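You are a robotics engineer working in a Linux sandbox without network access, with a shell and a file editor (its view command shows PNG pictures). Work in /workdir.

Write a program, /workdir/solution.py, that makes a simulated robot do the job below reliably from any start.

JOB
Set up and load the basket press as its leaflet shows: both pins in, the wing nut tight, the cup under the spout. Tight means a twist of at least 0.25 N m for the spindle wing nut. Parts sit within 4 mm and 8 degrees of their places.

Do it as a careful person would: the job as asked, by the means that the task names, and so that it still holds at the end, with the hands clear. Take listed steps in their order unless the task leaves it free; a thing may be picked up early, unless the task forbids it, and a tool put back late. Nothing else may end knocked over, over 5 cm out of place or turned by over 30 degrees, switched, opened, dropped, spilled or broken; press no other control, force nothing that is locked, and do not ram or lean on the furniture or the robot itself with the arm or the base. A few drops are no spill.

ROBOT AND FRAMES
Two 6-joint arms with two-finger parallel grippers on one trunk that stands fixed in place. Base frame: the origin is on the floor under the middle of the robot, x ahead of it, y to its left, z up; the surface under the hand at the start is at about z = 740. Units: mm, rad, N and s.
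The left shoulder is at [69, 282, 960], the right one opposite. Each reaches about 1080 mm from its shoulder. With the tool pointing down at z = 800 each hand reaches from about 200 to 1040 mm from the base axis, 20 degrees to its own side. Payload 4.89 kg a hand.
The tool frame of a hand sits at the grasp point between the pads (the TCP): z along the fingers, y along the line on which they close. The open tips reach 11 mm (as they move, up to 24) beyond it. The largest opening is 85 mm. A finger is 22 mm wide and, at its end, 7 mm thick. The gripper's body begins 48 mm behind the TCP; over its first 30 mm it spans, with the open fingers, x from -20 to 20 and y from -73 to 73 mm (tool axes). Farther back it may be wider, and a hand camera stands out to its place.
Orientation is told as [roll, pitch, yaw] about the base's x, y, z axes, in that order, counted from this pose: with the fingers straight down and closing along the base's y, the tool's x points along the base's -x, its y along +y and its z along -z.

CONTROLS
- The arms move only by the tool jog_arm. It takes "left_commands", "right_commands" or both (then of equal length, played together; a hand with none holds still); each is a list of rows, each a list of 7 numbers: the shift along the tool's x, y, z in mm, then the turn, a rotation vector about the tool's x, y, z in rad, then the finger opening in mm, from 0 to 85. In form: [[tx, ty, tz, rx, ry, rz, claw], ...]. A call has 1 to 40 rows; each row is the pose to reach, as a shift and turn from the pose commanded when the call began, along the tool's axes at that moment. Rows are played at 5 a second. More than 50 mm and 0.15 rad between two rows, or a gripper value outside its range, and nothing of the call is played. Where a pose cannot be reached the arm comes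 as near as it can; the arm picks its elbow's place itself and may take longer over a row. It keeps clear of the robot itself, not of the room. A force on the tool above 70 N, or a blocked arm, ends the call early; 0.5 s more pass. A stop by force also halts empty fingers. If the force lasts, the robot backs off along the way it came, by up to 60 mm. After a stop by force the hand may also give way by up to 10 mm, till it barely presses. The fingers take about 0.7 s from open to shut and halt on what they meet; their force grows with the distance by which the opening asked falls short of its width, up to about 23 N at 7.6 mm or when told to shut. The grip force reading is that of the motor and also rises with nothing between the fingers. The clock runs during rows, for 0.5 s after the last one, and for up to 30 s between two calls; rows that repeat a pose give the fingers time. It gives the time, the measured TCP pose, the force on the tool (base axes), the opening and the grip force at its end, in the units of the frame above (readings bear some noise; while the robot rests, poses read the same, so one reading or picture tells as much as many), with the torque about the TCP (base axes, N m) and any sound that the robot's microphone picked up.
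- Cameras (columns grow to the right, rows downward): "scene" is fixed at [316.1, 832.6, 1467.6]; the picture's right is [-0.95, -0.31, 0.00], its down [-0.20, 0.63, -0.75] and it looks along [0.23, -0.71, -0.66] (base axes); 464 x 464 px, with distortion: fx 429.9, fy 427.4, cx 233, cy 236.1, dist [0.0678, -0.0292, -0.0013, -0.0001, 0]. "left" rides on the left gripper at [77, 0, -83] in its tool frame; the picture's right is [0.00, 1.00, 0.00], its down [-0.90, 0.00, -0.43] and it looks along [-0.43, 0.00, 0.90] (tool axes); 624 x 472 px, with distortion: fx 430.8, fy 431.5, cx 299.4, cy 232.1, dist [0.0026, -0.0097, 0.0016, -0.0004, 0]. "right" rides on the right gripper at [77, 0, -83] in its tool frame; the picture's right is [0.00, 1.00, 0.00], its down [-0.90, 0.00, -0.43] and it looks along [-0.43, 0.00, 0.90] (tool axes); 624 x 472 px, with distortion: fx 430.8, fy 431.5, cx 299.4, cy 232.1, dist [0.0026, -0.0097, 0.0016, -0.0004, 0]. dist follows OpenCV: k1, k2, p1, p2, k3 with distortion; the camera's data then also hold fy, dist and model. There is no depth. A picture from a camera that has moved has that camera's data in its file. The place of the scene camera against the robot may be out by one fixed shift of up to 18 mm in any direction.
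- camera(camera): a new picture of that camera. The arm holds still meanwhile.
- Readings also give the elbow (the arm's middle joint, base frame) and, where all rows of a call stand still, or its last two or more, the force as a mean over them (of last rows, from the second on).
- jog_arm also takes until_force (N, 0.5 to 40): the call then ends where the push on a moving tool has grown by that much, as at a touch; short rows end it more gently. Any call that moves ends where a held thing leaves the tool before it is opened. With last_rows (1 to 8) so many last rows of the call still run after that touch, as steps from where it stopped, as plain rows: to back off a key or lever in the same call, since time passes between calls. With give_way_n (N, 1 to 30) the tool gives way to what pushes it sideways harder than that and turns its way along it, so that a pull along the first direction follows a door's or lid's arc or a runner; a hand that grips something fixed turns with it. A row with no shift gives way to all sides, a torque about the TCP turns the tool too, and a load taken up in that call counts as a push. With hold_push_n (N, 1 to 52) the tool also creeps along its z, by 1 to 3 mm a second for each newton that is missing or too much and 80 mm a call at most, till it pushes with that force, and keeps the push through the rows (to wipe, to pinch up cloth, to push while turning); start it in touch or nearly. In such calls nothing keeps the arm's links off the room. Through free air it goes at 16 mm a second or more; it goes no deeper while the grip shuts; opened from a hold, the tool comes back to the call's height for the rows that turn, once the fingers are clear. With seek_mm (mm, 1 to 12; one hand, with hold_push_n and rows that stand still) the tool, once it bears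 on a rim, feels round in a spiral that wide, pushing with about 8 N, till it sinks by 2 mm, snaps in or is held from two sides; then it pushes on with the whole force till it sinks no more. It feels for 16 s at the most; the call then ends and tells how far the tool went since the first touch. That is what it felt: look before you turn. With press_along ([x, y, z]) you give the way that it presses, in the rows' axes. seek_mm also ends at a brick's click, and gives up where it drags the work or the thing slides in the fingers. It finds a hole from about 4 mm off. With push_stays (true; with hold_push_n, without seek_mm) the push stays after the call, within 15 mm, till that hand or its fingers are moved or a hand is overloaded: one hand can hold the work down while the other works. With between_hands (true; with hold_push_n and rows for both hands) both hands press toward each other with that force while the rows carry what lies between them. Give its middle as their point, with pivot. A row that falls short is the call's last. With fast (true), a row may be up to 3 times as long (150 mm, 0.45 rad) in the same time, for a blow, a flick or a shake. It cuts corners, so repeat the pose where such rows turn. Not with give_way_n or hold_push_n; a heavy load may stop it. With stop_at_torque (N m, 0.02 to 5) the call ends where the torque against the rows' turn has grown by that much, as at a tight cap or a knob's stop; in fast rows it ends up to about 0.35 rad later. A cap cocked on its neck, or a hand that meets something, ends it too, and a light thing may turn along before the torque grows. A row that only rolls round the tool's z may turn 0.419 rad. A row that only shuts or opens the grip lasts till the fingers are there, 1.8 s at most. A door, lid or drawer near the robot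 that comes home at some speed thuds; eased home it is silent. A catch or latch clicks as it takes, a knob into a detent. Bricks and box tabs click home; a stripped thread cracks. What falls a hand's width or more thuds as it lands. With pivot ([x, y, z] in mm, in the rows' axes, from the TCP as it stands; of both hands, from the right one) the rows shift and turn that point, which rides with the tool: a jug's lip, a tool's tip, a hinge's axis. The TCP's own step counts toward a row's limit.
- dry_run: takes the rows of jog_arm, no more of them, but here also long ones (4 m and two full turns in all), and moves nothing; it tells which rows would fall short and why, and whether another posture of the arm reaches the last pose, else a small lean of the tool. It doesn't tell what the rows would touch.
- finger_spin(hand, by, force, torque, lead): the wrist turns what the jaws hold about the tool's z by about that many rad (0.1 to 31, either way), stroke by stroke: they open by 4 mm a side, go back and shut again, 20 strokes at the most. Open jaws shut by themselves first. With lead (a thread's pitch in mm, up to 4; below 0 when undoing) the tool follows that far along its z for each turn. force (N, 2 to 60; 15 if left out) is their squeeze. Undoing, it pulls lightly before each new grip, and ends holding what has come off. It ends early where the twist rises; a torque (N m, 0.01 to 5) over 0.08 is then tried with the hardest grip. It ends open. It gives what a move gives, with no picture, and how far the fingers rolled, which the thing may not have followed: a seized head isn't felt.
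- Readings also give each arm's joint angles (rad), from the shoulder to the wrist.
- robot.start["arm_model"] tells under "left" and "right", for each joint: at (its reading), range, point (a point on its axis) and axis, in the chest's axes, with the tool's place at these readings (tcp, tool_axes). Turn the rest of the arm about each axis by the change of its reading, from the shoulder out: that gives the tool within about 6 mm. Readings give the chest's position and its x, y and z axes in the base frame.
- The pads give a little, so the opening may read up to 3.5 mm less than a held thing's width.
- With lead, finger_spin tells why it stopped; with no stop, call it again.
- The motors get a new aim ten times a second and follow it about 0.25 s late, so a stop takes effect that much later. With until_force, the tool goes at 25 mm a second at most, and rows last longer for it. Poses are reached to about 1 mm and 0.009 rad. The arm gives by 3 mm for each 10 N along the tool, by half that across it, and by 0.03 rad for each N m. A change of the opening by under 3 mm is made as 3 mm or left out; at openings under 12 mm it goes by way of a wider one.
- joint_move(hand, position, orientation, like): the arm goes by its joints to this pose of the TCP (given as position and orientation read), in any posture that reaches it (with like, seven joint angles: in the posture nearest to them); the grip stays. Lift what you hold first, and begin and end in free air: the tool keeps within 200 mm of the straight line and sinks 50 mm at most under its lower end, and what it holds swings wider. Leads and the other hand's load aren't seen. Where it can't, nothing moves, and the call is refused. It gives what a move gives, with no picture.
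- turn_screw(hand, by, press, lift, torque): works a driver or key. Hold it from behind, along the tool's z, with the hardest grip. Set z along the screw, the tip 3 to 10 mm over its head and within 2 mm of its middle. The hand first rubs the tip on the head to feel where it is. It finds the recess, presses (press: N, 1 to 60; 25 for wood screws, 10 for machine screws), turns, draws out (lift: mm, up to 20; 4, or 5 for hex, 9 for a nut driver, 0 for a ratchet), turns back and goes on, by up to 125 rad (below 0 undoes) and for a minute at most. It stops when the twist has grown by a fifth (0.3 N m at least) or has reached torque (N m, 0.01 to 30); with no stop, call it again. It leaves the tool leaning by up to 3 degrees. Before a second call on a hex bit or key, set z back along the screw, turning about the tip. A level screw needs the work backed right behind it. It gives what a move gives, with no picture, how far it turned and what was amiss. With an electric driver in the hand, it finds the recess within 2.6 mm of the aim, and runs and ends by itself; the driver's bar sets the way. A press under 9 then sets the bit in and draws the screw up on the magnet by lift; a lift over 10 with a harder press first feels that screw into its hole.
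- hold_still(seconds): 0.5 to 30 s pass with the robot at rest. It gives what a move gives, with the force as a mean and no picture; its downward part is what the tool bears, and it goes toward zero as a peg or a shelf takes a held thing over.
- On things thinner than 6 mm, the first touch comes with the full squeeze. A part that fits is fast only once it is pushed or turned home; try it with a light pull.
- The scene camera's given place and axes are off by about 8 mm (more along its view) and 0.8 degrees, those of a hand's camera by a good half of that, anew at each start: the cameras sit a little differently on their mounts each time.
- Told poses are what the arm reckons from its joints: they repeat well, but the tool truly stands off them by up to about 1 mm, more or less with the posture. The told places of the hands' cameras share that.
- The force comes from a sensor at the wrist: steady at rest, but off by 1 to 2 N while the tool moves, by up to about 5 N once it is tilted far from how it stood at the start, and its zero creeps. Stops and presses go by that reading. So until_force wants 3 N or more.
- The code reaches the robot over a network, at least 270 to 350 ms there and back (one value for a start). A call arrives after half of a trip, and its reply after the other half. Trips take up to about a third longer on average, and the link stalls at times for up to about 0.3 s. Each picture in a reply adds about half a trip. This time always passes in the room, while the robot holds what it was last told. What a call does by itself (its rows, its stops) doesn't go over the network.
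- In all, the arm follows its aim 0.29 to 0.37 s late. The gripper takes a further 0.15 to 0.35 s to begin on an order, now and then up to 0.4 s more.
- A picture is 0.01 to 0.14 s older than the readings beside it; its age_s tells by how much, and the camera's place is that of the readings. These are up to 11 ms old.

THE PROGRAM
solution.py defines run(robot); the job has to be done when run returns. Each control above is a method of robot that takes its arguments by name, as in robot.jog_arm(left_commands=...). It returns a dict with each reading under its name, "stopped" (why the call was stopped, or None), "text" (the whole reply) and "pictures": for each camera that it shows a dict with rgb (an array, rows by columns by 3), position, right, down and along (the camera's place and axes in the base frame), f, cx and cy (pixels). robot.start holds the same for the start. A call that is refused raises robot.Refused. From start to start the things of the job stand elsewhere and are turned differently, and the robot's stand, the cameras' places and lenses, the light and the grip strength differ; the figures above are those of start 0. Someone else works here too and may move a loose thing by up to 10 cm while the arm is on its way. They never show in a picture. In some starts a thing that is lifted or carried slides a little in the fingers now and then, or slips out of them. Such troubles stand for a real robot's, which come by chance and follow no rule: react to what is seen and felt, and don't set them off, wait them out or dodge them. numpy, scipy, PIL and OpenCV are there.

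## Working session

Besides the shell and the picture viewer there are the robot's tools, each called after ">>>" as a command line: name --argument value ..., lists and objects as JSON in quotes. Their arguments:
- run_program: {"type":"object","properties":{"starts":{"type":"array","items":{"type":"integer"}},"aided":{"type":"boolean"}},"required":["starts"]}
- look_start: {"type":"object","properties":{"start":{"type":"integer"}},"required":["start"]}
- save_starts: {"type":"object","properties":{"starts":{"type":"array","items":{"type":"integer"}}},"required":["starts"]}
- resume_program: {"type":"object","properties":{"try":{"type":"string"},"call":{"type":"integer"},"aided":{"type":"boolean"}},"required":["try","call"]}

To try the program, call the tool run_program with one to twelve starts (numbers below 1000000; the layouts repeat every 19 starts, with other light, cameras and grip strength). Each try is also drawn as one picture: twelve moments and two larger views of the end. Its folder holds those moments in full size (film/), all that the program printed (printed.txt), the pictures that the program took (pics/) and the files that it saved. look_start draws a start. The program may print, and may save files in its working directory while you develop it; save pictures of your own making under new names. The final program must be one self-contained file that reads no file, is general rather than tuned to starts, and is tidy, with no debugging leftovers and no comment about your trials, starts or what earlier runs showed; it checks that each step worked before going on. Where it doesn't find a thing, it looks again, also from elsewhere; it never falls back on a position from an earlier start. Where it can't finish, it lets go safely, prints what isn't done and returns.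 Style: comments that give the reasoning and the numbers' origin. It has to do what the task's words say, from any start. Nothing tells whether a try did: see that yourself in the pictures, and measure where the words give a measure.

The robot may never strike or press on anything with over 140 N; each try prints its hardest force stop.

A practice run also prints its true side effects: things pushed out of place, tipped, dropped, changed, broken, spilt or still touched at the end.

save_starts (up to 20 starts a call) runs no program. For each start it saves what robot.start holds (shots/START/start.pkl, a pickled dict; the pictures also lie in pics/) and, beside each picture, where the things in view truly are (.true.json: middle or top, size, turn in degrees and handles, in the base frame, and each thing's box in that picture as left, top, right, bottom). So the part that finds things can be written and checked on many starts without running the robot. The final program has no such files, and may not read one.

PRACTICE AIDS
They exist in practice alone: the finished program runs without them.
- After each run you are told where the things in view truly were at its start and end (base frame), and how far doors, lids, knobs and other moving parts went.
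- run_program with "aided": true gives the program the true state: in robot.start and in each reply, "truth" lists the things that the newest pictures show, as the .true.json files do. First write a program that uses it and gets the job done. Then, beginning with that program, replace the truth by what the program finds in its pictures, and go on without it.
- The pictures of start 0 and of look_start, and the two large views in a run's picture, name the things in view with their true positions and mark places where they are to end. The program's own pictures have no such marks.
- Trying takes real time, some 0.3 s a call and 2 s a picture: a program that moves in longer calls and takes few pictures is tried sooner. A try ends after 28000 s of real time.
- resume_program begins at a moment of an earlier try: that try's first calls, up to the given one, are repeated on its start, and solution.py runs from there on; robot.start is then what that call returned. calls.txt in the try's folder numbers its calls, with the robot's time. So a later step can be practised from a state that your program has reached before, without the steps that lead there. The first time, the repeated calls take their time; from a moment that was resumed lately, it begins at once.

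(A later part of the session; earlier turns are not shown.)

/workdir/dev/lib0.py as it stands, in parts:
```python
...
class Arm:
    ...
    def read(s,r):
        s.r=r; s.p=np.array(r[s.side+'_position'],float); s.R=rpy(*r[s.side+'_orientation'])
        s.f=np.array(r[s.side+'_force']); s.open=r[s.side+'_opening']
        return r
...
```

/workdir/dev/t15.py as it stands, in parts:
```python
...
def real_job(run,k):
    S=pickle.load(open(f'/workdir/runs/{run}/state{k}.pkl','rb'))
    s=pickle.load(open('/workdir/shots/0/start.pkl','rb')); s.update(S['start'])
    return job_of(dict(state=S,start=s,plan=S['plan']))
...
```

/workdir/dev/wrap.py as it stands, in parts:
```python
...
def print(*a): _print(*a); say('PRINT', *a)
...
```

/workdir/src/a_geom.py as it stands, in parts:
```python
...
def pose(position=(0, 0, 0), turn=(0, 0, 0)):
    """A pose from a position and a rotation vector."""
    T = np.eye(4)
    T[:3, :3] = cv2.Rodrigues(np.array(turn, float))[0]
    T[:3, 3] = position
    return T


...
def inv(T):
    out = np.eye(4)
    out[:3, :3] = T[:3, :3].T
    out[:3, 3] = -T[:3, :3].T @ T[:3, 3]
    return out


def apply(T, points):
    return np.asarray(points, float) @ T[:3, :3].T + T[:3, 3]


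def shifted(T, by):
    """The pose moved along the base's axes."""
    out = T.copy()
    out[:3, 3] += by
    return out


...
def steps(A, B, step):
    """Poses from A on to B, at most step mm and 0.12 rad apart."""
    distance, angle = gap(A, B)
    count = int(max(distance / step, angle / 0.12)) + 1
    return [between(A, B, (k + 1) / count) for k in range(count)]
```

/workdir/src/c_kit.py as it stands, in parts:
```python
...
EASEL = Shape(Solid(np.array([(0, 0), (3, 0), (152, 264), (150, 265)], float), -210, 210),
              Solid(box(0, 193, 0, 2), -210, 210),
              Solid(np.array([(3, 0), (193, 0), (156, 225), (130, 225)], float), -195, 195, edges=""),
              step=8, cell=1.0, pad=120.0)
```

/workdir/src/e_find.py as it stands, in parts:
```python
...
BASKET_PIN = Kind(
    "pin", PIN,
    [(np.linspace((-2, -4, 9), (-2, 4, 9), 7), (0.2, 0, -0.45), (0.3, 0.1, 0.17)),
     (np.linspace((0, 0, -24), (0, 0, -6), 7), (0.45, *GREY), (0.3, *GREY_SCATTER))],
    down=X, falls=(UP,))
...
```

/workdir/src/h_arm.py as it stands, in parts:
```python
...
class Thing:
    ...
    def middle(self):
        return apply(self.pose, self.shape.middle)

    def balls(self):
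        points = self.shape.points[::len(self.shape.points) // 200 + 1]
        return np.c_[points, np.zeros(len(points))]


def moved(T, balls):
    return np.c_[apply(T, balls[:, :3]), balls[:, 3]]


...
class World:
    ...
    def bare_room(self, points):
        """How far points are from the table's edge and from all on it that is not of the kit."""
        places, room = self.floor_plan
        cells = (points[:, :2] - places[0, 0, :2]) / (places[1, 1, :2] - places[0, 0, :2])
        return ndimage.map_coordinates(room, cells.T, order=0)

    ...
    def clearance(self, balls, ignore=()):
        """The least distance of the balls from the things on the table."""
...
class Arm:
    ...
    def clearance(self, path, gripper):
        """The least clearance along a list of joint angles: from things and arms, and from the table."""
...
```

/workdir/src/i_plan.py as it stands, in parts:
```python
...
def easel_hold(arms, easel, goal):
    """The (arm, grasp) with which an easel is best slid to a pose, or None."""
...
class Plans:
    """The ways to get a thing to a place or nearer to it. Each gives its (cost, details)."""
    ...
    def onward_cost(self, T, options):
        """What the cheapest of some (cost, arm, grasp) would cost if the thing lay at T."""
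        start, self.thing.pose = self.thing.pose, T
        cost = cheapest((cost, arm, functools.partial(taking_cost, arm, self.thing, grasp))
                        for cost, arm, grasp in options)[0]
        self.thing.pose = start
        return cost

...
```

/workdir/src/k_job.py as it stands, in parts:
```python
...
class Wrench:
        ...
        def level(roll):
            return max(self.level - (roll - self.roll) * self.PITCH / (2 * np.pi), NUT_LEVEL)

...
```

View /workdir/view/a.png

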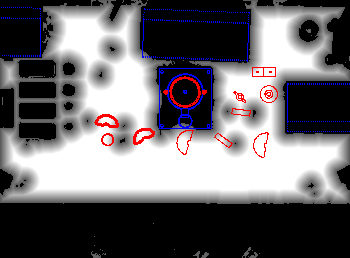

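```bash
cd /workdir; sed -n 60,250p src/k_job.py
```

```text
        """Work the nut from where it is seen, in the press's frame; tells whether it got tight."""
        arm, press = self.arm, self.arm.world.press.pose
        self.level = max(seen[2, 3], NUT_LEVEL)
        self.roll = wrap(yaw_of(inv(self.tool_at(self.level, 0)) @ press @ seen @ self.hold), np.pi)
        arm.line(self.tool_at(self.level + 40, self.roll), opening=self.CLEAR)
        tight = False
        if not arm.line(self.tool_at(self.level, self.roll), step=5, until_force=6):
            for _ in range(int(2 * (self.level - NUT_LEVEL) / self.PITCH) + 5):
                if self.stroke():
                    tight = self.pull_tight()
                    break
                arm.grip(self.CLEAR)
                arm.send([self.tool_at(self.level, roll) for roll in self.rolled(-np.pi / 2)])
                self.roll = -np.pi / 2
        arm.rise(5, 15, 30, 45, 60)
        self.nut.pose = press @ flat(z=self.level)
        return tight


class Job(Bench):
    def __init__(self, robot):
        super().__init__(robot)
        self.places = leaflet()
        self.homes = {}  # where the easels stood that have been slid aside

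    # ---- taking and laying down
    def choose(self, place):
        """The move that brings a thing to a place or nearer to it: (method, thing, details)."""
        loose = [thing for thing in self.world.things if thing.kind is place.kind and thing.place in (None, place)]
        if not loose:
            self.search(place.kind)
            return self.choose(place)
        plans = [Plans(self.arms, thing, place, self.free_spots(thing, thing.kind.rest))
                 for thing in [thing for thing in loose if thing.place] or loose]
        least, move = np.inf, None
        for way, method, bound in ((Plans.direct, self.bring, 5), (Plans.way_round, self.move_over, np.inf),
                                   (Plans.hand_over, self.pass_over, np.inf), (Plans.drag, self.drag, np.inf),
                                   (Plans.make_way, self.make_way, np.inf)):
            for plan in plans:
                cost, details = way(plan)
                if cost < least:
                    least, move = cost, (method, plan.thing, details)
            if least < bound:
                return move
        raise Surprise(plans[0].thing.middle, f"no grasp was found for the {place.kind.name}")

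    def approach(self, arm, thing, tool):
        """Hover behind a tool pose, and see where the thing truly lies."""
        hover, views = tool @ flat(z=-HOVER), []
        if thing.kind is BASKET_PIN or slant_of(hover @ arm.mount) > 0.7 or not thing.kind.upright(thing.pose):
            views = self.look_round(arm, thing.middle, 190, 1, (-0.15, 0.2), hover)
        self.park(arm.other)
        arm.travel(hover, WIDE)
        views.append(arm.look())
        if thing.place:
            self.measure(thing.place, views)
        else:
            self.see_again(thing, views)

    def close_on(self, arm, thing, grasp):
        """From behind a grasp, go in and close the fingers."""
        tool = thing.pose @ grasp.tool
        arm.line(tool @ flat(z=-50), step=12, opening=grasp.opening)
        if arm.line(tool, step=5, until_force=6) and gap(arm.tool, tool)[0] > 2.5:
            arm.line(tool @ flat(z=-HOVER))
            raise Surprise(thing.middle, f"the fingers met something on the way to the {thing.kind.name}")
        arm.grip(0)
        if not grasp.width - 5 < arm.opening < grasp.width + 4:
            arm.grip(grasp.opening)
            arm.line(tool @ flat(z=-HOVER))
            raise Surprise(thing.middle, f"the {thing.kind.name} is not between the pads")
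        arm.held, arm.hold, arm.grasp = thing, inv(arm.tool) @ thing.pose, grasp

    def take(self, arm, thing, grasp):
        """Look at a thing once more, grasp it and lift it."""
        self.world.failed.append(grasp)
        self.approach(arm, thing, thing.pose @ grasp.tool)
        if taking_cost(arm, thing, grasp) == np.inf:
            raise Trouble(f"the {thing.kind.name} needs another grasp")
        self.close_on(arm, thing, grasp)
        self.world.failed.pop()
        height = 90
        if thing.place:
            height = max(height, self.world.table + thing.place.above - thing.pose[2, 3])
            arm.line(shifted(arm.aim, self.world.press.pose[:3, :3] @ thing.place.entry + UP), step=3)
            thing.place.thing = thing.place = None
        arm.rise(3, 8, 16, *np.linspace(28, height, int(height / 17)))
        self.see_hold(arm)

    def see_hold(self, arm):
        """Take a picture and fit the held thing in it; returns the view.

        Its distance from the camera hardly shows and is kept as it was. If it is seen to have
        slid or swung between the pads, it has gone the way that its weight pulls it.
        """
        thing, view = arm.held, arm.look()
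        pads = arm.tool @ flat(z=tip_reach(arm.opening) - 8)
        sight = unit(pads[:3, 3] - view.eye)

        def fitted(way, spread):
            x, _, z = way @ pads[:3, :3]
            return fit(thing.shape, thing.pose, [view], spread, axes=pads @ pose(turn=(0, np.arctan2(x, z), 0)))

        still = fitted(sight, (0.8, 0.8, 0.05, 0.015, 0.03, 0.02))
        slid = fitted(-UP, (0.6, 0.8, 6, 0.03, 0.25, 0.05))
        shown = abs((apply(slid[0], thing.shape.middle) - thing.middle) @ np.cross(sight, pads[:3, 1]))
        changed = shown > 1.8 and slid[1] > still[1] - 0.03 or gap(slid[0], still[0])[1] > 0.05 and slid[1] > still[1] + 0.08
        T, support = slid if changed or still[1] < SEEN else still
        if support < SEEN:
            raise Trouble(f"the {thing.kind.name} does not lie in the fingers as it should")
        arm.hold, thing.pose = inv(arm.tool) @ T, T
        return view

    def best_target(self, arm, targets, place=None):
        """The target to which the held thing is best brought, as it lies in the fingers now."""
        grasp = copy.copy(arm.grasp)
        grasp.tool = inv(arm.hold)
        with self.world.lenient(2.0):
            target = cheapest((0.002 * rank, T, functools.partial(giving_cost, arm, arm.held, grasp, T, place))
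                              for rank, T in enumerate(targets))[1]
        if target is None:
            raise Trouble(f"the {arm.held.kind.name} cannot be set down as it is held")
        return target

    def touch_down(self, arm, tool, force=4):
        """Lower the held thing till it stands; returns how much higher than planned that was."""
        arm.line(shifted(tool, -4 * UP), step=2, until_force=force)
        return arm.tool[2, 3] - tool[2, 3]

    def let_go(self, arm, height=60):
        arm.held = None
        arm.grip(arm.grasp.release)
        arm.rise(4, 10, *np.linspace(20, height, int(height / 25) + 1))

    def lay_down(self, arm, target):
        """Set the held thing down on the table."""
        thing = arm.held
        self.park(arm.other)
        arm.travel(shifted(target, 80 * UP) @ inv(arm.hold))
        with contextlib.suppress(Trouble):  # if it cannot be seen, the touch tells the height
            self.see_hold(arm)
        if not arm.line(shifted(target, 12 * UP) @ inv(arm.hold), step=5, until_force=6):
            self.touch_down(arm, target @ inv(arm.hold))
        self.let_go(arm)
        thing.pose = target

    def put_aside(self, arm):
        """Stand the held thing on bare table, or else lay it down there as the hand has it."""
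        thing = arm.held
        try:
            target = self.best_target(arm, self.free_spots(thing, thing.kind.rest))
        except Trouble:
            rest = TOOL_DOWN @ arm.hold
            lowest = min(apply(rest, thing.shape.corners)[:, 2].min(), -tip_reach(arm.opening) - 2)
            self.lay_down(arm, self.best_target(arm, self.free_spots(thing, shifted(rest, -lowest * UP))))
            raise Lost(thing, f"the {thing.kind.name} could not be stood upright") from None
        self.lay_down(arm, target)

    # ---- moves that make a thing easier to take
    def move_over(self, thing, arm, grasp, spot):
        self.take(arm, thing, grasp)
        self.lay_down(arm, self.best_target(arm, [spot] + self.free_spots(thing, thing.kind.rest)))

    def pass_over(self, thing, giver, first, second, meeting):
        """Take a fallen thing, and pass it to the other hand, which stands it on the table."""
        taker = giver.other
        self.take(giver, thing, first)
        giver.travel(meeting @ inv(giver.hold))
        with contextlib.suppress(Trouble):  # the second camera gives another chance
            self.see_hold(giver)
        taker.travel(thing.pose @ second.tool @ flat(z=-HOVER), WIDE)
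        T, support = fit(thing.shape, thing.pose, [giver.look(), taker.look()], (2, 2, 2, 0.05, 0.05, 0.05))
        if support < SEEN:
            raise Trouble(f"the {thing.kind.name} is not seen between the hands")
        giver.hold, thing.pose = inv(giver.tool) @ T, T
        self.close_on(taker, thing, second)
        giver.held = None
        giver.grip(first.opening)
        giver.line(giver.aim @ flat(z=-60), step=10)
        self.put_aside(taker)

    def slide(self, arm, thing, tool, shift):
        """From above, put the shut fingertips on a thing and slide it.

        Pressing with 6 N, their rubber holds better than the thing's underside does.
        """
        arm.travel(shifted(tool, 70 * UP), 0)
        if arm.line(shifted(tool, -5 * UP), step=4, until_force=4) and arm.tool[2, 3] < tool[2, 3] + 8:
            start = arm.aim
            rows = steps(start, shifted(start, shift), max(0.7, np.linalg.norm(shift) / 30))
            arm.send([start] * 3 + rows + rows[-1:] * 3, hold_push_n=6, press_along=arm.downward())
```

```bash
cd /workdir; cat src/g_body.py; cat dev/t15.py; grep -n "EASEL" src/c_kit.py src/d_vision.py src/e_find.py
```

```text
# --------------------------------------------------------------------------------------
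# The robot's body: gripper outline (measured from pictures of one hand) and arm geometry.
# --------------------------------------------------------------------------------------
WIDE = 85.0
FINGER = Shape(Solid(box(-11.5, 11.5, 0, 7.5), -38, 0.5, edges=""),
               Solid(box(-11.5, 11.5, 7, 14), -38, -5, edges=""),
               Solid(box(-16, 16, -2, 34), -58, -34, edges=""))


def tip_reach(opening):
    """How far the fingertips stand past the TCP: they swing on a 57 mm link, from 11 to 24.7."""
    return np.sqrt(57.15 ** 2 - (opening / 2 - 5.2) ** 2) - 32.4


def finger_poses(opening):
    return [flat(yaw=turn) @ pose((0, opening / 2, tip_reach(opening))) for turn in (0, np.pi)]


def beads(a, b, radius, spacing=None):
    """Balls (x, y, z, radius) that fill the rod from a to b."""
    a, b = np.array(a, float), np.array(b, float)
    count = int(np.linalg.norm(b - a) / (spacing or 0.7 * radius)) + 2
    return np.c_[np.linspace(a, b, count), np.full(count, float(radius))]


@functools.lru_cache(maxsize=None)
def gripper_balls(opening):
    """The gripper as balls in the tool's frame; the radii hold a margin, none at the pads."""
    y, tip = opening / 2, tip_reach(opening)
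    knuckle = (66 - 0.08 * (WIDE - opening), -88 + 0.27 * (WIDE - opening))
    side = [beads((x, y + dy, tip), (x, y + dy, tip - 37), 0, 5)
            for x in (-11, -5.5, 0, 5.5, 11) for dy in (0, 7)]
    side += [beads((x, y + 13, tip - 7), (x, y + 13, tip - 37), 0.5, 6) for x in (-8, 0, 8)]
    for x in (-1, 1):
        side += [beads((7 * x, y + 7, tip - 44), (7 * x, y + 25, tip - 48), 8.5),
                 beads((7 * x, y + 25, tip - 48), (7 * x, *knuckle), 8.5),
                 beads((8 * x, y + 7, tip - 44), (13 * x, 13, -77), 8.5)]
    side += [beads((0, 6, -66), (0, 26, -84), 19)]
    side = np.vstack(side)
    return np.vstack([side, side * (1, -1, 1, 1), beads((0, 0, -125), (0, 0, -200), 44),
                      beads((-36, 0, -100), (-36, 0, -110), 26), beads((45, 0, -118), (82, 0, -100), 22)])


class Kinematics:
    """A six-joint arm with an offset wrist, in the posture it starts in (elbow up)."""

    def __init__(self, model, chest, outward):
        points = apply(chest, model["point"])
        self.base, self.outward = points[0], outward
        self.limits = np.array(model["range"], float)[[0, 1, 3, 4, 5, 6]]
        self.shoulder_in = np.linalg.norm(points[1] - points[0])
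        self.wrist_in = np.linalg.norm(points[5] - points[4])
        self.forearm = np.linalg.norm(points[4] - points[3])
        across = unit(points[0] - points[1])
        self.elbow_in = (points[0] - points[3]) @ across
        self.upper_arm = np.linalg.norm(np.cross(points[3] - points[1], across))
        axis = chest[:3, :3] @ np.array(model["axis"][5], float)
        tcp = apply(chest, model["tcp"])
        self.wrist_link = abs((points[6] - points[5]) @ axis)
        self.tool_length = np.linalg.norm(np.cross(tcp - points[5], axis))

    def _frame(self, heading):
        return np.array([np.cos(heading), np.sin(heading), 0]), np.array([-np.sin(heading), np.cos(heading), 0])

    def solve(self, T, slack=0.05):
        """Joint angles for a tool pose, or None if it lies out of reach or near a joint's end."""
        axis = T[:3, 2]
        wrist = T[:3, 3] - self.tool_length * axis - self.base
        offset, distance = self.elbow_in + self.wrist_in, np.hypot(wrist[0], wrist[1])
        if distance < 1.5 * offset:
            return None
        heading = np.arctan2(wrist[1], wrist[0]) + self.outward * np.arcsin(offset / distance)
        ahead, left = self._frame(heading)
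        swing = np.arccos(np.clip(-self.outward * axis @ left, -1, 1))
        # Pointing inward the wrist is singular; folded outward, the hand meets the forearm at 2.6.
        if not 0.4 + slack < swing < 2.45 - slack:
            return None
        link = unit(np.cross(axis, left))
        forward, rise = (wrist - self.wrist_link * link) @ ahead, (wrist - self.wrist_link * link)[2]
        bend = (forward ** 2 + rise ** 2 - self.upper_arm ** 2 - self.forearm ** 2) / (2 * self.upper_arm * self.forearm)
        if not -1 < bend < np.cos(0.2 + slack):  # an arm almost straight follows badly
            return None
        elbow = np.arccos(bend)
        shoulder = np.arctan2(forward, rise) - np.arctan2(self.forearm * np.sin(elbow),
                                                          self.upper_arm + self.forearm * bend)
        pitch = np.arctan2(-link[2], link @ ahead)
        roll = np.arctan2(np.cross(-link, T[:3, 0]) @ axis, -link @ T[:3, 0])
        joints = np.array([-self.outward * heading, shoulder, elbow, shoulder + elbow - pitch, swing,
                           -self.outward * roll])
        inside = (joints > self.limits[:, 0] + slack) & (joints < self.limits[:, 1] - slack)
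        return joints if inside.all() else None

    def chain(self, joints):
        """Elbow, the three wrist points, the sideways direction and the tool's pose."""
        ahead, left = self._frame(-self.outward * joints[0])
        inward = -self.outward * left
        shoulder, fore, pitch = joints[1], joints[1] + joints[2], joints[1] + joints[2] - joints[3]
        elbow = self.base + self.elbow_in * inward + self.upper_arm * (np.sin(shoulder) * ahead + np.cos(shoulder) * UP)
        first = elbow + self.forearm * (np.sin(fore) * ahead + np.cos(fore) * UP)
        second = first + self.wrist_in * inward
        link = np.cos(pitch) * ahead - np.sin(pitch) * UP
        third = second + self.wrist_link * link
        axis = np.sin(joints[4]) * np.cross(left, link) + np.cos(joints[4]) * inward
        T = np.eye(4)
        T[:3] = np.c_[-link, np.cross(link, axis), axis, third + self.tool_length * axis]
        return elbow, first, second, third, inward, T @ flat(yaw=-self.outward * joints[5])

    def tool(self, joints):
        return self.chain(joints)[-1]

    def screws(self, joints):
        """How each joint shifts and turns the hand, per rad: one column a joint, in the base frame."""
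        back = inv(self.tool(joints))
        return np.transpose([twist_of(self.tool(joints + step) @ back) for step in 1e-4 * np.eye(6)]) / 1e-4

    def balls(self, joints):
        """The wrist and the links before it as balls, a few mm thicker than they are."""
        elbow, first, second, third, inward, T = self.chain(joints)
        link, axis, fore = unit(third - second), T[:3, 2], unit(first - elbow)
        upper, shoulder = elbow + (self.shoulder_in - self.elbow_in) * inward, self.base + self.shoulder_in * inward
        wrist = [beads(first, second, 50), beads(second - 20 * link, third, 50),
                 beads(third - 20 * axis, third + 40 * axis, 48)]
        links = [beads(elbow, first, 54, spacing=15), np.array([(*first - 20 * inward, 49), (*first + 30 * fore, 45)]),
                 beads(elbow, upper + 10 * inward, 67, spacing=25), beads(upper, shoulder, 66, spacing=30),
                 beads(shoulder, self.base, 75), beads(self.base, self.base - 160 * UP, 80)]
        return np.vstack(wrist), np.vstack(links)


# planning for parts that have come to rest against something
_s=open("/workdir/dev/t14.py").read(); exec(_s[:_s.rindex("if __na"+"me__")])
def real_job(run,k):
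    S=pickle.load(open(f'/workdir/runs/{run}/state{k}.pkl','rb'))
    s=pickle.load(open('/workdir/shots/0/start.pkl','rb')); s.update(S['start'])
    return job_of(dict(state=S,start=s,plan=S['plan']))
RUNS=sorted(os.path.basename(os.path.dirname(f)) for f in glob.glob('/workdir/runs/026_*/state8.pkl'))
def case(seed):
    rng=np.random.default_rng(seed); k=rng.choice([2,2,2,2,4,6,8,8,10,11,12,12,0]); 
    while not os.path.exists(f'/workdir/runs/{(run:=rng.choice(RUNS))}/state{k}.pkl'): pass
    job=real_job(run,k); w=job.world; K=job.places[k].kind
    t=next(t for t in w.things if t.kind is K and not t.place); w.things.remove(t); balls=t.balls()
    for _ in range(1000):
        rest=K.rests[0 if rng.random()<.6 else rng.integers(len(K.rests))].pose
        p=t.middle+(w.press.middle-t.middle)*rng.random()+rng.normal(size=3)*50
        T=flat(p[0],p[1],w.table,rng.uniform(0,7))@rest; way=level(rng.uniform(0,7))
        if w.clearance(moved(T,balls))<5: continue
        for _ in range(60):
            c=w.clearance(moved(T,balls))
            if c<.6: break
            T=shifted(T,way*min(c,5))
        if c<.6 and w.bare_room(apply(T,K.shape.middle)[None])[0]>=0 and T[0,3]>220:
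            near=min(w.things,key=lambda o:o.shape.distance(apply(inv(o.pose)@T,balls[:,:3])).min())
            return job,K,T,f"{run} {K.name} at {apply(T,K.shape.middle).round()} {'up' if K.upright(T) else 'fallen'} by {near.kind.name if near.kind else 'easel' if near.shape is EASEL else 'press'}"
if __name__=='__main__':
    for seed in eval(sys.argv[1]):
        t0=time.time(); job,K,T,text=case(seed); print(seed,text,':',plan_line(job,K,T),'(%.0fs)'%(time.time()-t0),flush=True)
src/c_kit.py:63:EASEL = Shape(Solid(np.array([(0, 0), (3, 0), (152, 264), (150, 265)], float), -210, 210),
src/e_find.py:104:EASEL_REST = pose((-96.5, 0, 0), (np.pi / 2, 0, 0))
src/e_find.py:204:        corners = apply(EASEL_REST, [(x, z, y) for x, z in ((0, 0), (193, 0), (151, 265)) for y in (-210, 210)])
src/e_find.py:225:        return max((fit(EASEL, flat(*tries[scores.argmax()]) @ flat(yaw=turn) @ EASEL_REST, self.views,
src/e_find.py:227:                   key=lambda pair: pair[1] * covered([pair[0] @ inv(EASEL_REST)])[0])[0]
```

```bash
cd /workdir; cat src/h_arm.py; sed -n 55,68p src/c_kit.py; sed -n 100,261p src/e_find.py
```

```text
# --------------------------------------------------------------------------------------
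# Moving: what stands in the way, and arms that go round it.
# --------------------------------------------------------------------------------------
FAR = 40.0  # clearances are only worked out up to this
TRAVEL_MARGIN = 15.0


class Trouble(Exception):
    """A step did not work out; the caller may try it another way."""


class Stuck(Exception):
    """The job cannot go on."""


class Surprise(Trouble):
    """The hand felt something else than it should have, near a point."""

    def __init__(self, point, message):
        super().__init__(message)
        self.point = point


class Lost(Surprise):
    """A thing is no longer where it was thought to be."""

    def __init__(self, thing, message):
        super().__init__(thing.middle, message)
        self.thing = thing


class Thing:
    """Something on the table, with the pose at which it was last seen or left."""

    def __init__(self, shape, T, kind=None, margin=0.0):
        self.shape, self.pose, self.kind, self.margin = shape, T, kind, margin
        self.place = None  # the place in the press that it fills

    @property
    def middle(self):
        return apply(self.pose, self.shape.middle)

    def balls(self):
        points = self.shape.points[::len(self.shape.points) // 200 + 1]
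        return np.c_[points, np.zeros(len(points))]


def moved(T, balls):
    return np.c_[apply(T, balls[:, :3]), balls[:, 3]]


def ball_gap(a, b):
    return (cdist(a[:, :3], b[:, :3]) - a[:, 3:] - b[:, 3]).min()


class World:
    def __init__(self, table):
        self.table = table
        self.unseen = 290.0  # till the table is surveyed, anything may stand a leaflet high on it
        self.things, self.press = [], None
        self.floor_plan = None  # places on the table, and the room that clutter leaves round each
        self.failed = []  # the grasps that did not work
        self.slack, self.leeway = 0.12, 0.0  # rad kept from the joints' ends; mm added to each clearance

    @contextlib.contextmanager
    def lenient(self, leeway):
        """Use up the reserve that plans keep, so that a part's slight slide does not undo one."""
        before, self.slack, self.leeway = (self.slack, self.leeway), 0.05, leeway
        try:
            yield
        finally:
            self.slack, self.leeway = before

    def bare_room(self, points):
        """How far points are from the table's edge and from all on it that is not of the kit."""
        places, room = self.floor_plan
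        cells = (points[:, :2] - places[0, 0, :2]) / (places[1, 1, :2] - places[0, 0, :2])
        return ndimage.map_coordinates(room, cells.T, order=0)

    def headroom(self, balls):
        """The least height of the balls over the table, and over what may lie on it unseen."""
        over = balls[:, 0] > 200  # the shoulders stay behind this, and no part lies there
        return min((balls[over, 2] - balls[over, 3]).min(initial=np.inf) - self.table - self.unseen, FAR)

    def clearance(self, balls, ignore=()):
        """The least distance of the balls from the things on the table."""
        points, radii = balls[:, :3], balls[:, 3]
        least = FAR
        for thing in self.things:
            if thing not in ignore:
                near = np.linalg.norm(points - thing.middle, axis=1) - radii < thing.shape.radius + FAR
                if near.any():
                    distance = thing.shape.distance(apply(inv(thing.pose), points[near]))
                    least = min(least, (distance - radii[near]).min() - thing.margin)
        return least

    def bulk(self, ignore=()):
        return [(thing.shape, thing.pose) for thing in self.things if thing not in ignore]

    def easels(self):
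        return [(shape, T) for shape, T in self.bulk() if shape is EASEL]


class Arm:
    def __init__(self, robot, side, world):
        self.robot, self.side, self.world = robot, side, world
        self.outward = 1 if side == "left" else -1
        chest = pose(robot.start["chest position"])
        chest[:3, :3] = np.array(robot.start["chest axes"]).T
        self.kinematics = Kinematics(robot.start["arm_model"][side], chest, self.outward)
        self.lens, self.other = Lens(), None
        self.held, self.hold, self.grasp = None, None, None  # hold: its pose in the tool's frame
        self.note(robot.start)
        self.told_aim, self.asked_opening = self.told, WIDE  # what was last commanded
        self.mount = inv(self.told) @ View(robot.start["pictures"][side], self.lens, self.screws).told

    # ---- readings and pictures
    def note(self, reply):
        def reading(name):
            return np.array(reply[f"{self.side}_{name}"], float)

        self.told = pose(reading("position"), Rotation.from_euler("xyz", reading("orientation")).as_rotvec()) @ TOOL_DOWN
        self.joints = reading("joint angles")[[0, 1, 3, 4, 5, 6]]
        self.screws = self.kinematics.screws(self.joints)
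        self.force, self.torque = reading("force"), reading("wrist_torque")
        self.opening, self.squeeze = float(reading("opening")), float(reading("grasp_force"))
        self.stopped = reply["stopped"]
        if self.held:
            self.held.pose = self.tool @ self.hold

    @property
    def tool(self):
        return self.lens.correction(self.screws) @ self.told

    @property
    def aim(self):
        return self.lens.correction(self.screws) @ self.told_aim

    def fingers(self):
        return [(FINGER, self.tool @ T) for T in finger_poses(min(self.opening, WIDE))]

    def look(self):
        picture = self.robot.camera(camera=self.side)["pictures"][self.side]
        return View(picture, self.lens, self.screws, self.fingers() + self.other.fingers())

    def aimed(self, target, distance, heading=0.0, slant=0.0):
        """The tool pose from which the camera sees the target, slanting by that much toward heading."""
        camera = flat(*target, heading) @ pose(turn=(0, -slant, 0)) @ TOOL_DOWN @ flat(z=-distance, yaw=np.pi / 2)
        return camera @ inv(self.mount @ self.lens.offset)

    def downward(self):
        """The way down, along the tool's axes."""
        return [float(-part) for part in self.aim[2, :3]]

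    # ---- plain moves
    def send(self, poses, opening=None, **options):
        """Play tool poses as rows; returns why it stopped early, if it did."""
        if opening is not None:
            self.asked_opening = float(np.clip(opening, 0, WIDE))
        poses = list(poses)
        while poses:
            rows = []
            while poses and len(rows) < 40:
                step = inv(self.aim) @ poses[0]
                if rows and np.linalg.norm(turn_of(step)) > 3.1416:  # a rotation vector wraps at pi
                    break
                rows.append([*map(float, step[:3, 3]), *map(float, turn_of(step)), self.asked_opening])
                last = self.told_aim @ pose(rows[-1][:3], rows[-1][3:6])
                poses.pop(0)
            reply = self.robot.jog_arm(**{f"{self.side}_commands": rows}, **options)
            self.note(reply)
            self.other.note(reply)
            self.told_aim = self.told if self.stopped or "hold_push_n" in options else last
            if self.held and self.opening < self.grasp.width / 2:
                thing, self.held = self.held, None
                raise Lost(thing, f"the {thing.kind.name} slipped out of the fingers")
            if self.stopped:
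                break
        return self.stopped

    def line(self, goal, step=25.0, opening=None, **options):
        return self.send(steps(self.aim, goal, step), opening, **options)

    def rise(self, *heights):
        """Go straight up through these heights, one row each."""
        self.send([shifted(self.aim, height * UP) for height in heights])

    def grip(self, opening):
        self.send([self.aim] * 2, opening)

    # ---- planned moves
    def body(self, joints):
        """The arm and its hand as balls, for the other arm to keep off."""
        hand = moved(self.kinematics.tool(joints), gripper_balls(round(self.opening)))
        return np.vstack([*self.kinematics.balls(joints), hand[::2]])

    def clearance(self, path, gripper):
        """The least clearance along a list of joint angles: from things and arms, and from the table."""
        other, balls, least = self.other.body(self.other.joints), [], FAR
        for joints in path:
            wrist, links = self.kinematics.balls(joints)
            hand = moved(self.kinematics.tool(joints), gripper)
            balls.append(np.vstack([hand, wrist, links]))
            least = min(least, ball_gap(hand[hand[:, 3] > 8], links), ball_gap(balls[-1], other))
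        balls = np.vstack(balls)
        return np.array([min(least, self.world.clearance(balls, [self.held])), self.world.headroom(balls)])

    def room(self, T, opening, ignore=()):
        """The clearance at one tool pose, as if the other arm were away; the tips may near the table."""
        world, joints = self.world, self.kinematics.solve(T, self.world.slack)
        hand = moved(T, gripper_balls(round(opening)))
        if joints is None or hand[:, 2].min() < world.table + 0.4:
            return -np.inf
        wrist, links = self.kinematics.balls(joints)
        bulky = hand[hand[:, 3] > 8]
        return world.leeway + min(ball_gap(bulky, links) - 10, world.headroom(np.vstack([bulky, wrist, links])),
                                  world.clearance(np.vstack([hand, wrist, links]), ignore))

    def sweep(self, start, end, step, turn):
        """Joint angles from start to end, so close that the tool moves by step and turn at most."""
        tools = [self.kinematics.tool(joints) for joints in np.linspace(start, end, 7)]
        count = 6 * max(max(d / step, a / turn) for d, a in map(gap, tools, tools[1:]))
        return np.linspace(start, end, int(count) + 2)

    def route(self, goal, opening):
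        """A short chain of joint angles to the goal that keeps clear of everything."""
        solve = self.kinematics.solve
        gripper = gripper_balls(round(self.opening))
        if self.held:
            gripper = np.vstack([gripper, moved(self.hold, self.held.balls())])
        elif abs(opening - self.opening) > 5:
            gripper = np.vstack([gripper, gripper_balls(round(opening))])
        ends = [self.joints, solve(goal, slack=0.0)]
        if ends[1] is None:
            raise Trouble("a pose lies out of reach")
        # A leg that begins or ends in a tight place may stay as tight.
        margins = [np.minimum(TRAVEL_MARGIN, self.clearance([end], gripper) - 1) for end in ends]
        if margins[1].min() < -5:
            raise Trouble("a pose is not clear")
        nodes, blocked, free = list(ends), set(), set()
        rng = np.random.default_rng(1)
        for scatter in (0, 0.15, 0.3, 0.5):
            # Waypoints: raised, and where the reach gives out drawn in toward the shoulder.
            for share, rise in itertools.product((0, 0.5, 1), (50, 110, 180, 260, 340)):
                T = self.kinematics.tool(ends[0] + share * (ends[1] - ends[0]) + rng.normal(size=6) * scatter)
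                back = unit((self.kinematics.base - T[:3, 3]) * (1, 1, 0))
                options = (solve(shifted(T, rise * UP + pull * back)) for pull in (0, 60, 130, 220))
                joints = next((option for option in options if option is not None), None)
                if joints is not None and self.clearance([joints], gripper).min() > TRAVEL_MARGIN:
                    nodes.append(joints)
            places = np.array([self.kinematics.tool(joints)[:3, 3] for joints in nodes])
            costs = cdist(places, places) + 60 * cdist(nodes, nodes) + 30
            if margins[0][1] < 0:  # a hand that is down among unseen things leaves upward
                blocked |= {(0, k) for k in np.flatnonzero(unit(places - places[0])[:, 2] < 0.6)}
            while chain := cheapest_chain(costs, blocked):
                for leg in zip(chain, chain[1:]):
                    if leg not in free:
                        margin = np.min([(TRAVEL_MARGIN,) * 2] + [margins[k] for k in leg if k < 2], axis=0)
                        path = self.sweep(nodes[leg[0]], nodes[leg[1]], 15, 0.12)
                        if (self.clearance(path, gripper) < margin).any():
                            blocked.add(leg)
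                            break
                        free.add(leg)
                else:
                    return [nodes[k] for k in chain]
        raise Trouble("no clear way")

    def travel(self, goal, opening=None):
        # Rows count from the commanded pose, which is not told after a stop. In free air the
        # reading stands for it.
        self.told_aim = self.told
        opening = self.asked_opening if opening is None else opening
        chain = self.route(goal, opening)
        step = 30 if self.held else 45  # a row may be 50 mm and 0.15 rad
        path = np.vstack([self.sweep(a, b, step, 0.13)[1:] for a, b in zip(chain, chain[1:])])
        poses = [self.aim] + [self.kinematics.tool(joints) for joints in path]
        # Ease in and out.
        poses = [between(poses[0], poses[1], 0.35)] + poses[1:-1] + [between(poses[-2], goal, 0.7), goal, goal]
        self.send(poses, opening)
        if self.stopped or gap(self.tool, goal)[0] > 12:
            raise Trouble(f"the {self.side} arm did not get there ({self.stopped})")
        self.told_aim = self.told


def cheapest_chain(costs, blocked):
    """Dijkstra from node 0 to node 1, leaving out the blocked legs."""
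    queue, done = [(0.0, (0,))], set()
    while queue:
        cost, chain = heapq.heappop(queue)
        here = chain[-1]
        if here == 1:
            return chain
        if here not in done:
            done.add(here)
            for there in range(len(costs)):
                if there not in done and (here, there) not in blocked:
                    heapq.heappush(queue, (cost + costs[here, there], chain + (there,)))
    return None


            Solid(box(13.3, 29.6, -3.8, 3.8), 4.7, 22.8), Solid(box(-29.6, -13.3, -3.8, 3.8), 4.7, 22.8))
CUP = Shape(Solid(disc(24), (0, 2.8), (14, 1.9), (28, 0.9), 41.5, hole=disc(22.5)))
PIN = Shape(Solid(disc(6.9), 0.3, PIN_HEAD - 0.8, (PIN_HEAD - 0.2, 0.45)),
            Solid(disc(2.9), (-PIN_SHAFT, 1.5), 5 - PIN_SHAFT, 0, edges="bs"), step=1.5, cell=0.25)
PIN_BLOCK = Shape(Solid(box(-45, 0, -18, 18), 0, 22, hole=disc(3.8, -25), edges="t"),
                  Solid(box(0, 45, -18, 18), 0, 22, hole=disc(3.8, 25), edges="t"))
# A leaflet's easel, drawn lying on its side: a panel that leans back by 30 degrees, a foot
# plate, and the room between them, where its struts stand.
EASEL = Shape(Solid(np.array([(0, 0), (3, 0), (152, 264), (150, 265)], float), -210, 210),
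              Solid(box(0, 193, 0, 2), -210, 210),
              Solid(np.array([(3, 0), (193, 0), (156, 225), (130, 225)], float), -195, 195, edges=""),
              step=8, cell=1.0, pad=120.0)


     (np.linspace((0, 0, -24), (0, 0, -6), 7), (0.45, *GREY), (0.3, *GREY_SCATTER))],
    down=X, falls=(UP,))
PIN_HOLDER = Kind("pin block", PIN_BLOCK, [(ring(12, 22), (0.42, -0.1, -0.03), (0.17, 0.06, 0.08))], repeats=2)
THE_PRESS = Kind("press", PRESS, [(ring(40, FLOOR), (0.1, 0.4, 0.11), (0.4, 0.3, 0.08))], cell=5.0)
EASEL_REST = pose((-96.5, 0, 0), (np.pi / 2, 0, 0))


def shows_brass(T, views):
    """Whether a pin's head at T is yellow: its blueness is -0.6 or less. A bare lug has its outline, but is grey."""
    return any(np.percentile(view.tints(apply(T, ring(5, 4)[None]))[..., 2], 25) < -0.4 for view in views)


def best_turns(maps, points, values, cell, period):
    """Slide and turn points over the maps of their heights; per cell, the best sum and its yaw.

    values(yaw) gives the vector that each point is multiplied with.
    """
    radius = np.linalg.norm(points[:, :2], axis=1).max()
    half, turns = int(radius / cell) + 2, int(period * radius / (2 * cell)) + 1
    maps = {z: cv2.copyMakeBorder(field, *[half] * 4, cv2.BORDER_CONSTANT) for z, field in maps.items()}
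    best, best_yaw = -np.inf, 0.0
    for yaw in np.arange(turns) * period / turns:
        cells, weights, score = np.rint(turned(points[:, :2], yaw) / cell).astype(int) + half, values(yaw), 0
        for z, field in maps.items():
            pattern, here = np.zeros((2 * half + 1, 2 * half + 1, *field.shape[2:]), np.float32), points[:, 2] == z
            np.add.at(pattern, tuple(cells[here].T), weights[here])
            score = score + cv2.matchTemplate(field, pattern, cv2.TM_CCORR) / len(points)
        best, best_yaw = np.maximum(best, score), np.where(score > best, yaw, best_yaw)
    return best, best_yaw


class Chart:
    """Bird's-eye maps of the part of the table between two corners, made from several views."""

    def __init__(self, views, low, high, table, others=()):
        self.views, self.low, self.high, self.table, self.others = views, low, high, table, others
        self.masks = [view.open_pixels(others) for view in views]
        self.layers = {}

    def grid(self, cell, height=0.0):
        x, y = np.meshgrid(*(np.arange(self.low[k], self.high[k], cell) for k in (0, 1)), indexing="ij")
        return np.dstack([x, y, np.full(x.shape, self.table + height)])

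    def laid_out(self, images, cell, height):
        """Each view's image on the plane at that height, and where on it the view has sight."""
        points = self.grid(cell, height)
        for view, image, mask in zip(self.views, images, self.masks):
            pixels = view.project(points).astype(np.float32)
            blur = 0.35 * cell * view.focal[0] / max(view.eye[2] - points[0, 0, 2], 100)
            yield (cv2.remap(cv2.GaussianBlur(image, (0, 0), blur), pixels, None, cv2.INTER_LINEAR),
                   cv2.erode(cv2.remap(mask, pixels, None, cv2.INTER_NEAREST), None))

    def edges(self, cell, height):
        """Per cell the edge there, as a vector at twice its angle and at most 1 long."""
        if (cell, height) not in self.layers:
            total, count = 0, 0
            for colour, seen in self.laid_out([view.image for view in self.views], cell, height):
                x, y = (cv2.Sobel(colour, -1, *order, scale=1 / 8) for order in ((0, 1), (1, 0)))
                edge = np.dstack([(y * y - x * x).sum(2), -2 * (x * y).sum(2)])
                edge /= np.linalg.norm(edge, axis=2, keepdims=True) + (2.5 * EDGE_FLOOR) ** 2
                total, count = total + edge * seen[..., None], count + seen[..., None]
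            self.layers[cell, height] = (total / np.maximum(count, 1)).astype(np.float32)
        return self.layers[cell, height]

    def matches(self, kind, rest):
        """Poses of a kind on the table that suit the edges and the colours, the likeliest first."""
        def doubled(yaw):
            return np.c_[np.cos(2 * (rest.headings + yaw)), np.sin(2 * (rest.headings + yaw))]

        maps = {z: self.edges(kind.cell, z) for z in set(rest.points[:, 2])}
        best, yaws = best_turns(maps, rest.points, doubled, kind.cell, rest.period)
        peaks = np.nonzero((best == ndimage.maximum_filter(best, 3)) & (best > 0.08))
        poses = [flat(*place, yaw) @ rest.pose for place, yaw in zip(self.grid(kind.cell)[peaks], yaws[peaks])]
        if not poses:
            return []
        scores = best[peaks] * kind.likeness(poses, self.views, self.masks)
        return [poses[k] for k in np.argsort(-scores)[:300] if scores[k] > 0.15 * scores.max()]

    def find(self, kind, others, rests, tries=10):
        """(quality, pose) of what looks like a kind and overlaps none of the others, the best first."""
        found, spread = [], (1.5 * kind.cell, 1.5 * kind.cell, 0.01, 1e-5, 1e-5, 0.12)
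        for rest in rests:
            tried = []
            for guess in self.matches(kind, rest):
                repeated = any(d < 10 and a < 0.3 for d, a in (gap(guess, T) for T in tried))
                if len(tried) < tries and not repeated and not overlaps(kind.shape, guess, others):
                    tried.append(guess)
                    T, support = fit(kind.shape, guess, self.views, spread, others)
                    found.append((support * kind.likeness([T], self.views, self.masks)[0] ** 0.5, T))
        kept = []
        for quality, T in sorted(found, key=lambda pair: -pair[0]):
            if not overlaps(kind.shape, T, others + [(kind.shape, U) for _, U in kept]):
                kept.append((quality, T))
        return kept

    def easel(self):
        """The pose of the easel whose outline covers most white paper and least table, or None."""
        views, votes = [view.coarser(4) for view in self.views], []
        for view, mask in zip(views, self.masks):
            bright, red, blue = np.moveaxis(tint(view.image) - view.lens.wood, -1, 0)
            # Paper is 0.22 to 0.38 bluer than the wood, worn wood up to 0.15. Dark print says
            # nothing, nor does the olive shade behind the panel.
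            paper, wood = np.abs(blue - red - 0.31) < 0.13, (blue - red < 0.15) & (red > -0.08)
            votes.append((paper - 2.0 * wood) * (bright > -0.4) * cv2.resize(mask, view.size, interpolation=cv2.INTER_NEAREST))
        corners = apply(EASEL_REST, [(x, z, y) for x, z in ((0, 0), (193, 0), (151, 265)) for y in (-210, 210)])

        def covered(poses, penalty=2.0):
            points, total = np.array([apply(T, corners) for T in poses]), 0
            for view, vote in zip(views, votes):
                weights = np.maximum(vote, -penalty).ravel()
                total += np.array([cv2.fillConvexPoly(np.zeros_like(vote), cv2.convexHull(pixels), 1).ravel() @ weights
                                   for pixels in np.clip(view.project(points), -2e4, 2e4).astype(np.int32)])
            return total

        rng = np.random.default_rng(0)
        tries = rng.uniform((*self.low, self.table, 0), (*self.high, self.table, 2 * np.pi), (2000, 4))
        for scatter in (90, 70, 50, 35, 20, 12, 6):  # mm; while it is wide, a near miss costs little
            kept = tries[np.argsort(-covered([flat(*row) for row in tries], 35 / scatter))[:30]]
            tries = kept[rng.integers(30, size=600)] + rng.normal(size=(600, 4)) * scatter * (1, 1, 0, 1 / 200)
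            tries[:200, 3] += rng.integers(4, size=200) * np.pi / 2
            tries[-30:] = kept
        scores = covered([flat(*row) for row in tries])
        if scores.max() < 700:  # pixels; the end of an easel at the border of one view has more
            return None
        # The outline hardly tells front from back; the edges do.
        return max((fit(EASEL, flat(*tries[scores.argmax()]) @ flat(yaw=turn) @ EASEL_REST, self.views,
                        (10, 10, 0.01, 1e-5, 1e-5, 0.05), self.others) for turn in (0, np.pi)),
                   key=lambda pair: pair[1] * covered([pair[0] @ inv(EASEL_REST)])[0])[0]

    def bare(self, parts, cell=4.0):
        """Places on the table, and the bare room round each once the given parts are gone."""
        places, odd, plain = self.grid(cell), 0, 0
        for view, (colour, seen) in zip(self.views, self.laid_out([view.image for view in self.views], cell, 0)):
            tints = tint(colour) - view.lens.wood
            slope = np.hypot(*np.gradient(tints[..., 0]))
            strange = (np.abs(tints[..., 1:]).max(2) > 0.09) | (slope > 0.1)
            odd, plain = odd + seen * strange, plain + seen * ~strange
        free = plain > odd
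        for part in parts:  # with its shadow and what it hides
            free |= np.linalg.norm((places - part.middle)[..., :2], axis=2) < part.shape.radius + 12
        return places, ndimage.distance_transform_edt(np.pad(free, 1))[1:-1, 1:-1] * cell


def overlaps(shape, T, others):
    """Whether a good part of the shape would lie in one of the (shape, pose) pairs, or the reverse."""
    def sunk(distances):
        return (distances < -1.5).mean() > 0.1 or (distances < 2).mean() > 0.5

    return any(sunk(a.distance(apply(D, b.points[::5])))
               for other, U in others
               if np.linalg.norm(apply(T, shape.middle) - apply(U, other.middle)) < shape.radius + other.radius
               for a, b, D in ((shape, other, inv(T) @ U), (other, shape, inv(U) @ T)))


def learn_wood(views, table):
    """Note each camera's tint of the table, which fills most of what it sees."""
    spots = np.array([(x, y, table) for x in range(400, 900, 10) for y in range(-450, 450, 10)])
    for lens in {view.lens for view in views}:
        seen = [view.sample(view.project(spots)[None])[0][view.shows(spots)] for view in views if view.lens is lens]
        lens.wood = tint(np.median(np.vstack(seen), 0))
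```

```bash
cd /workdir; cat > /tmp/a8.py <<'EOF'
_s=open("/workdir/dev/t15.py").read(); exec(_s[:_s.rindex("if __na"+"me__")])
job=real_job('020_start81',3); world=w=job.world
t=next(t for t in w.things if t.kind is BASKET_PIN and not t.place)
print(t.pose.round(2))
for th in w.things: print(th.kind.name if th.kind else ('easel' if th.shape is EASEL else 'press'), th.middle.round(), bool(th.place))
plan=Plans(job.arms,t,job.places[3],[])
holds=[(g.cost,a,g) for a,g in plan.holds]
easel=w.things[2]
for distance, heading in itertools.product((40, 70, 100), np.arange(8) * np.pi / 4):
    way = steps(easel.pose, shifted(easel.pose, distance * level(heading)), 15)
    swept = np.vstack([moved(T, easel.balls()) for T in way])
    beyond = (swept[:, 2] < world.table + 30) & (EASEL.distance(apply(inv(easel.pose), swept[:, :3])) > 30)
    start, easel.pose = easel.pose, way[-1]
    cost = plan.onward_cost(t.pose, holds)
    easel.pose = start
    print(distance, round(heading,2), 'clear %.1f'%world.clearance(swept,[easel]), 'bare', (world.bare_room(swept[beyond]) > 0).mean().round(2) if beyond.any() else None, beyond.sum(), 'cost %.1f'%cost, bool(easel_hold(job.arms,easel,way[-1])))
EOF
python /tmp/a8.py
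```

```text
[[  -0.     -0.84   -0.55  920.5 ]
 [   0.     -0.55    0.84 -472.21]
 [  -1.      0.      0.    747.13]
 [   0.      0.      0.      1.  ]]
press [808. -41. 838.] False
easel [1062.  -83.  873.] False
easel [ 771. -661.  873.] False
easel [1075.  748.  872.] False
silver-hooped half [807. -41. 841.] True
black-hooped half [860. -40. 841.] True
mash bag [719. 271. 766.] False
mash bag [662. 130. 766.] False
half-moon board [638. -34. 747.] False
half-moon board [ 625. -340.  747.] False
thrust plate [ 825. -376.  751.] False
wing nut [ 814. -259.  752.] False
cup [643. 269. 761.] False
pin [ 925. -478.  747.] False
pin [ 835. -118.  859.] True
pin block [ 914. -356.  751.] False
press block [ 640. -194.  753.] False
press block [ 753. -264.  753.] False
40 0.0 clear 8.9 bare 0.51 59 cost inf True
40 0.79 clear 14.6 bare 1.0 2 cost inf True
40 1.57 clear 3.2 bare 1.0 14 cost inf True
40 2.36 clear 13.7 bare 1.0 3 cost inf True
40 3.14 clear 40.0 bare 0.52 27 cost inf True
40 3.93 clear 40.0 bare 0.0 4 cost inf True
40 4.71 clear 40.0 bare 0.0 22 cost inf True
40 5.5 clear 25.6 bare 0.0 9 cost inf True
70 0.0 clear 2.4 bare 0.51 183 cost inf True
70 0.79 clear -1.8 bare 0.72 149 cost inf True
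70 1.57 clear -1.8 bare 1.0 48 cost inf True
70 2.36 clear 2.0 bare 0.8 88 cost inf True
70 3.14 clear 40.0 bare 0.53 87 cost inf True
70 3.93 clear 40.0 bare 0.26 99 cost inf True
70 4.71 clear 40.0 bare 0.0 72 cost 1.2 True
70 5.5 clear 22.7 bare 0.34 153 cost 1.2 True
100 0.0 clear 2.2 bare 0.44 315 cost inf True
100 0.79 clear -6.4 bare 0.72 307 cost inf True
100 1.57 clear -1.8 bare 1.0 94 cost inf True
100 2.36 clear 2.0 bare 0.8 192 cost inf True
100 3.14 clear 40.0 bare 0.54 157 cost 0.2 True
100 3.93 clear 40.0 bare 0.24 212 cost 1.2 True
100 4.71 clear 40.0 bare 0.0 134 cost 0.8 True
100 5.5 clear 20.9 bare 0.31 314 cost 0.8 True
```

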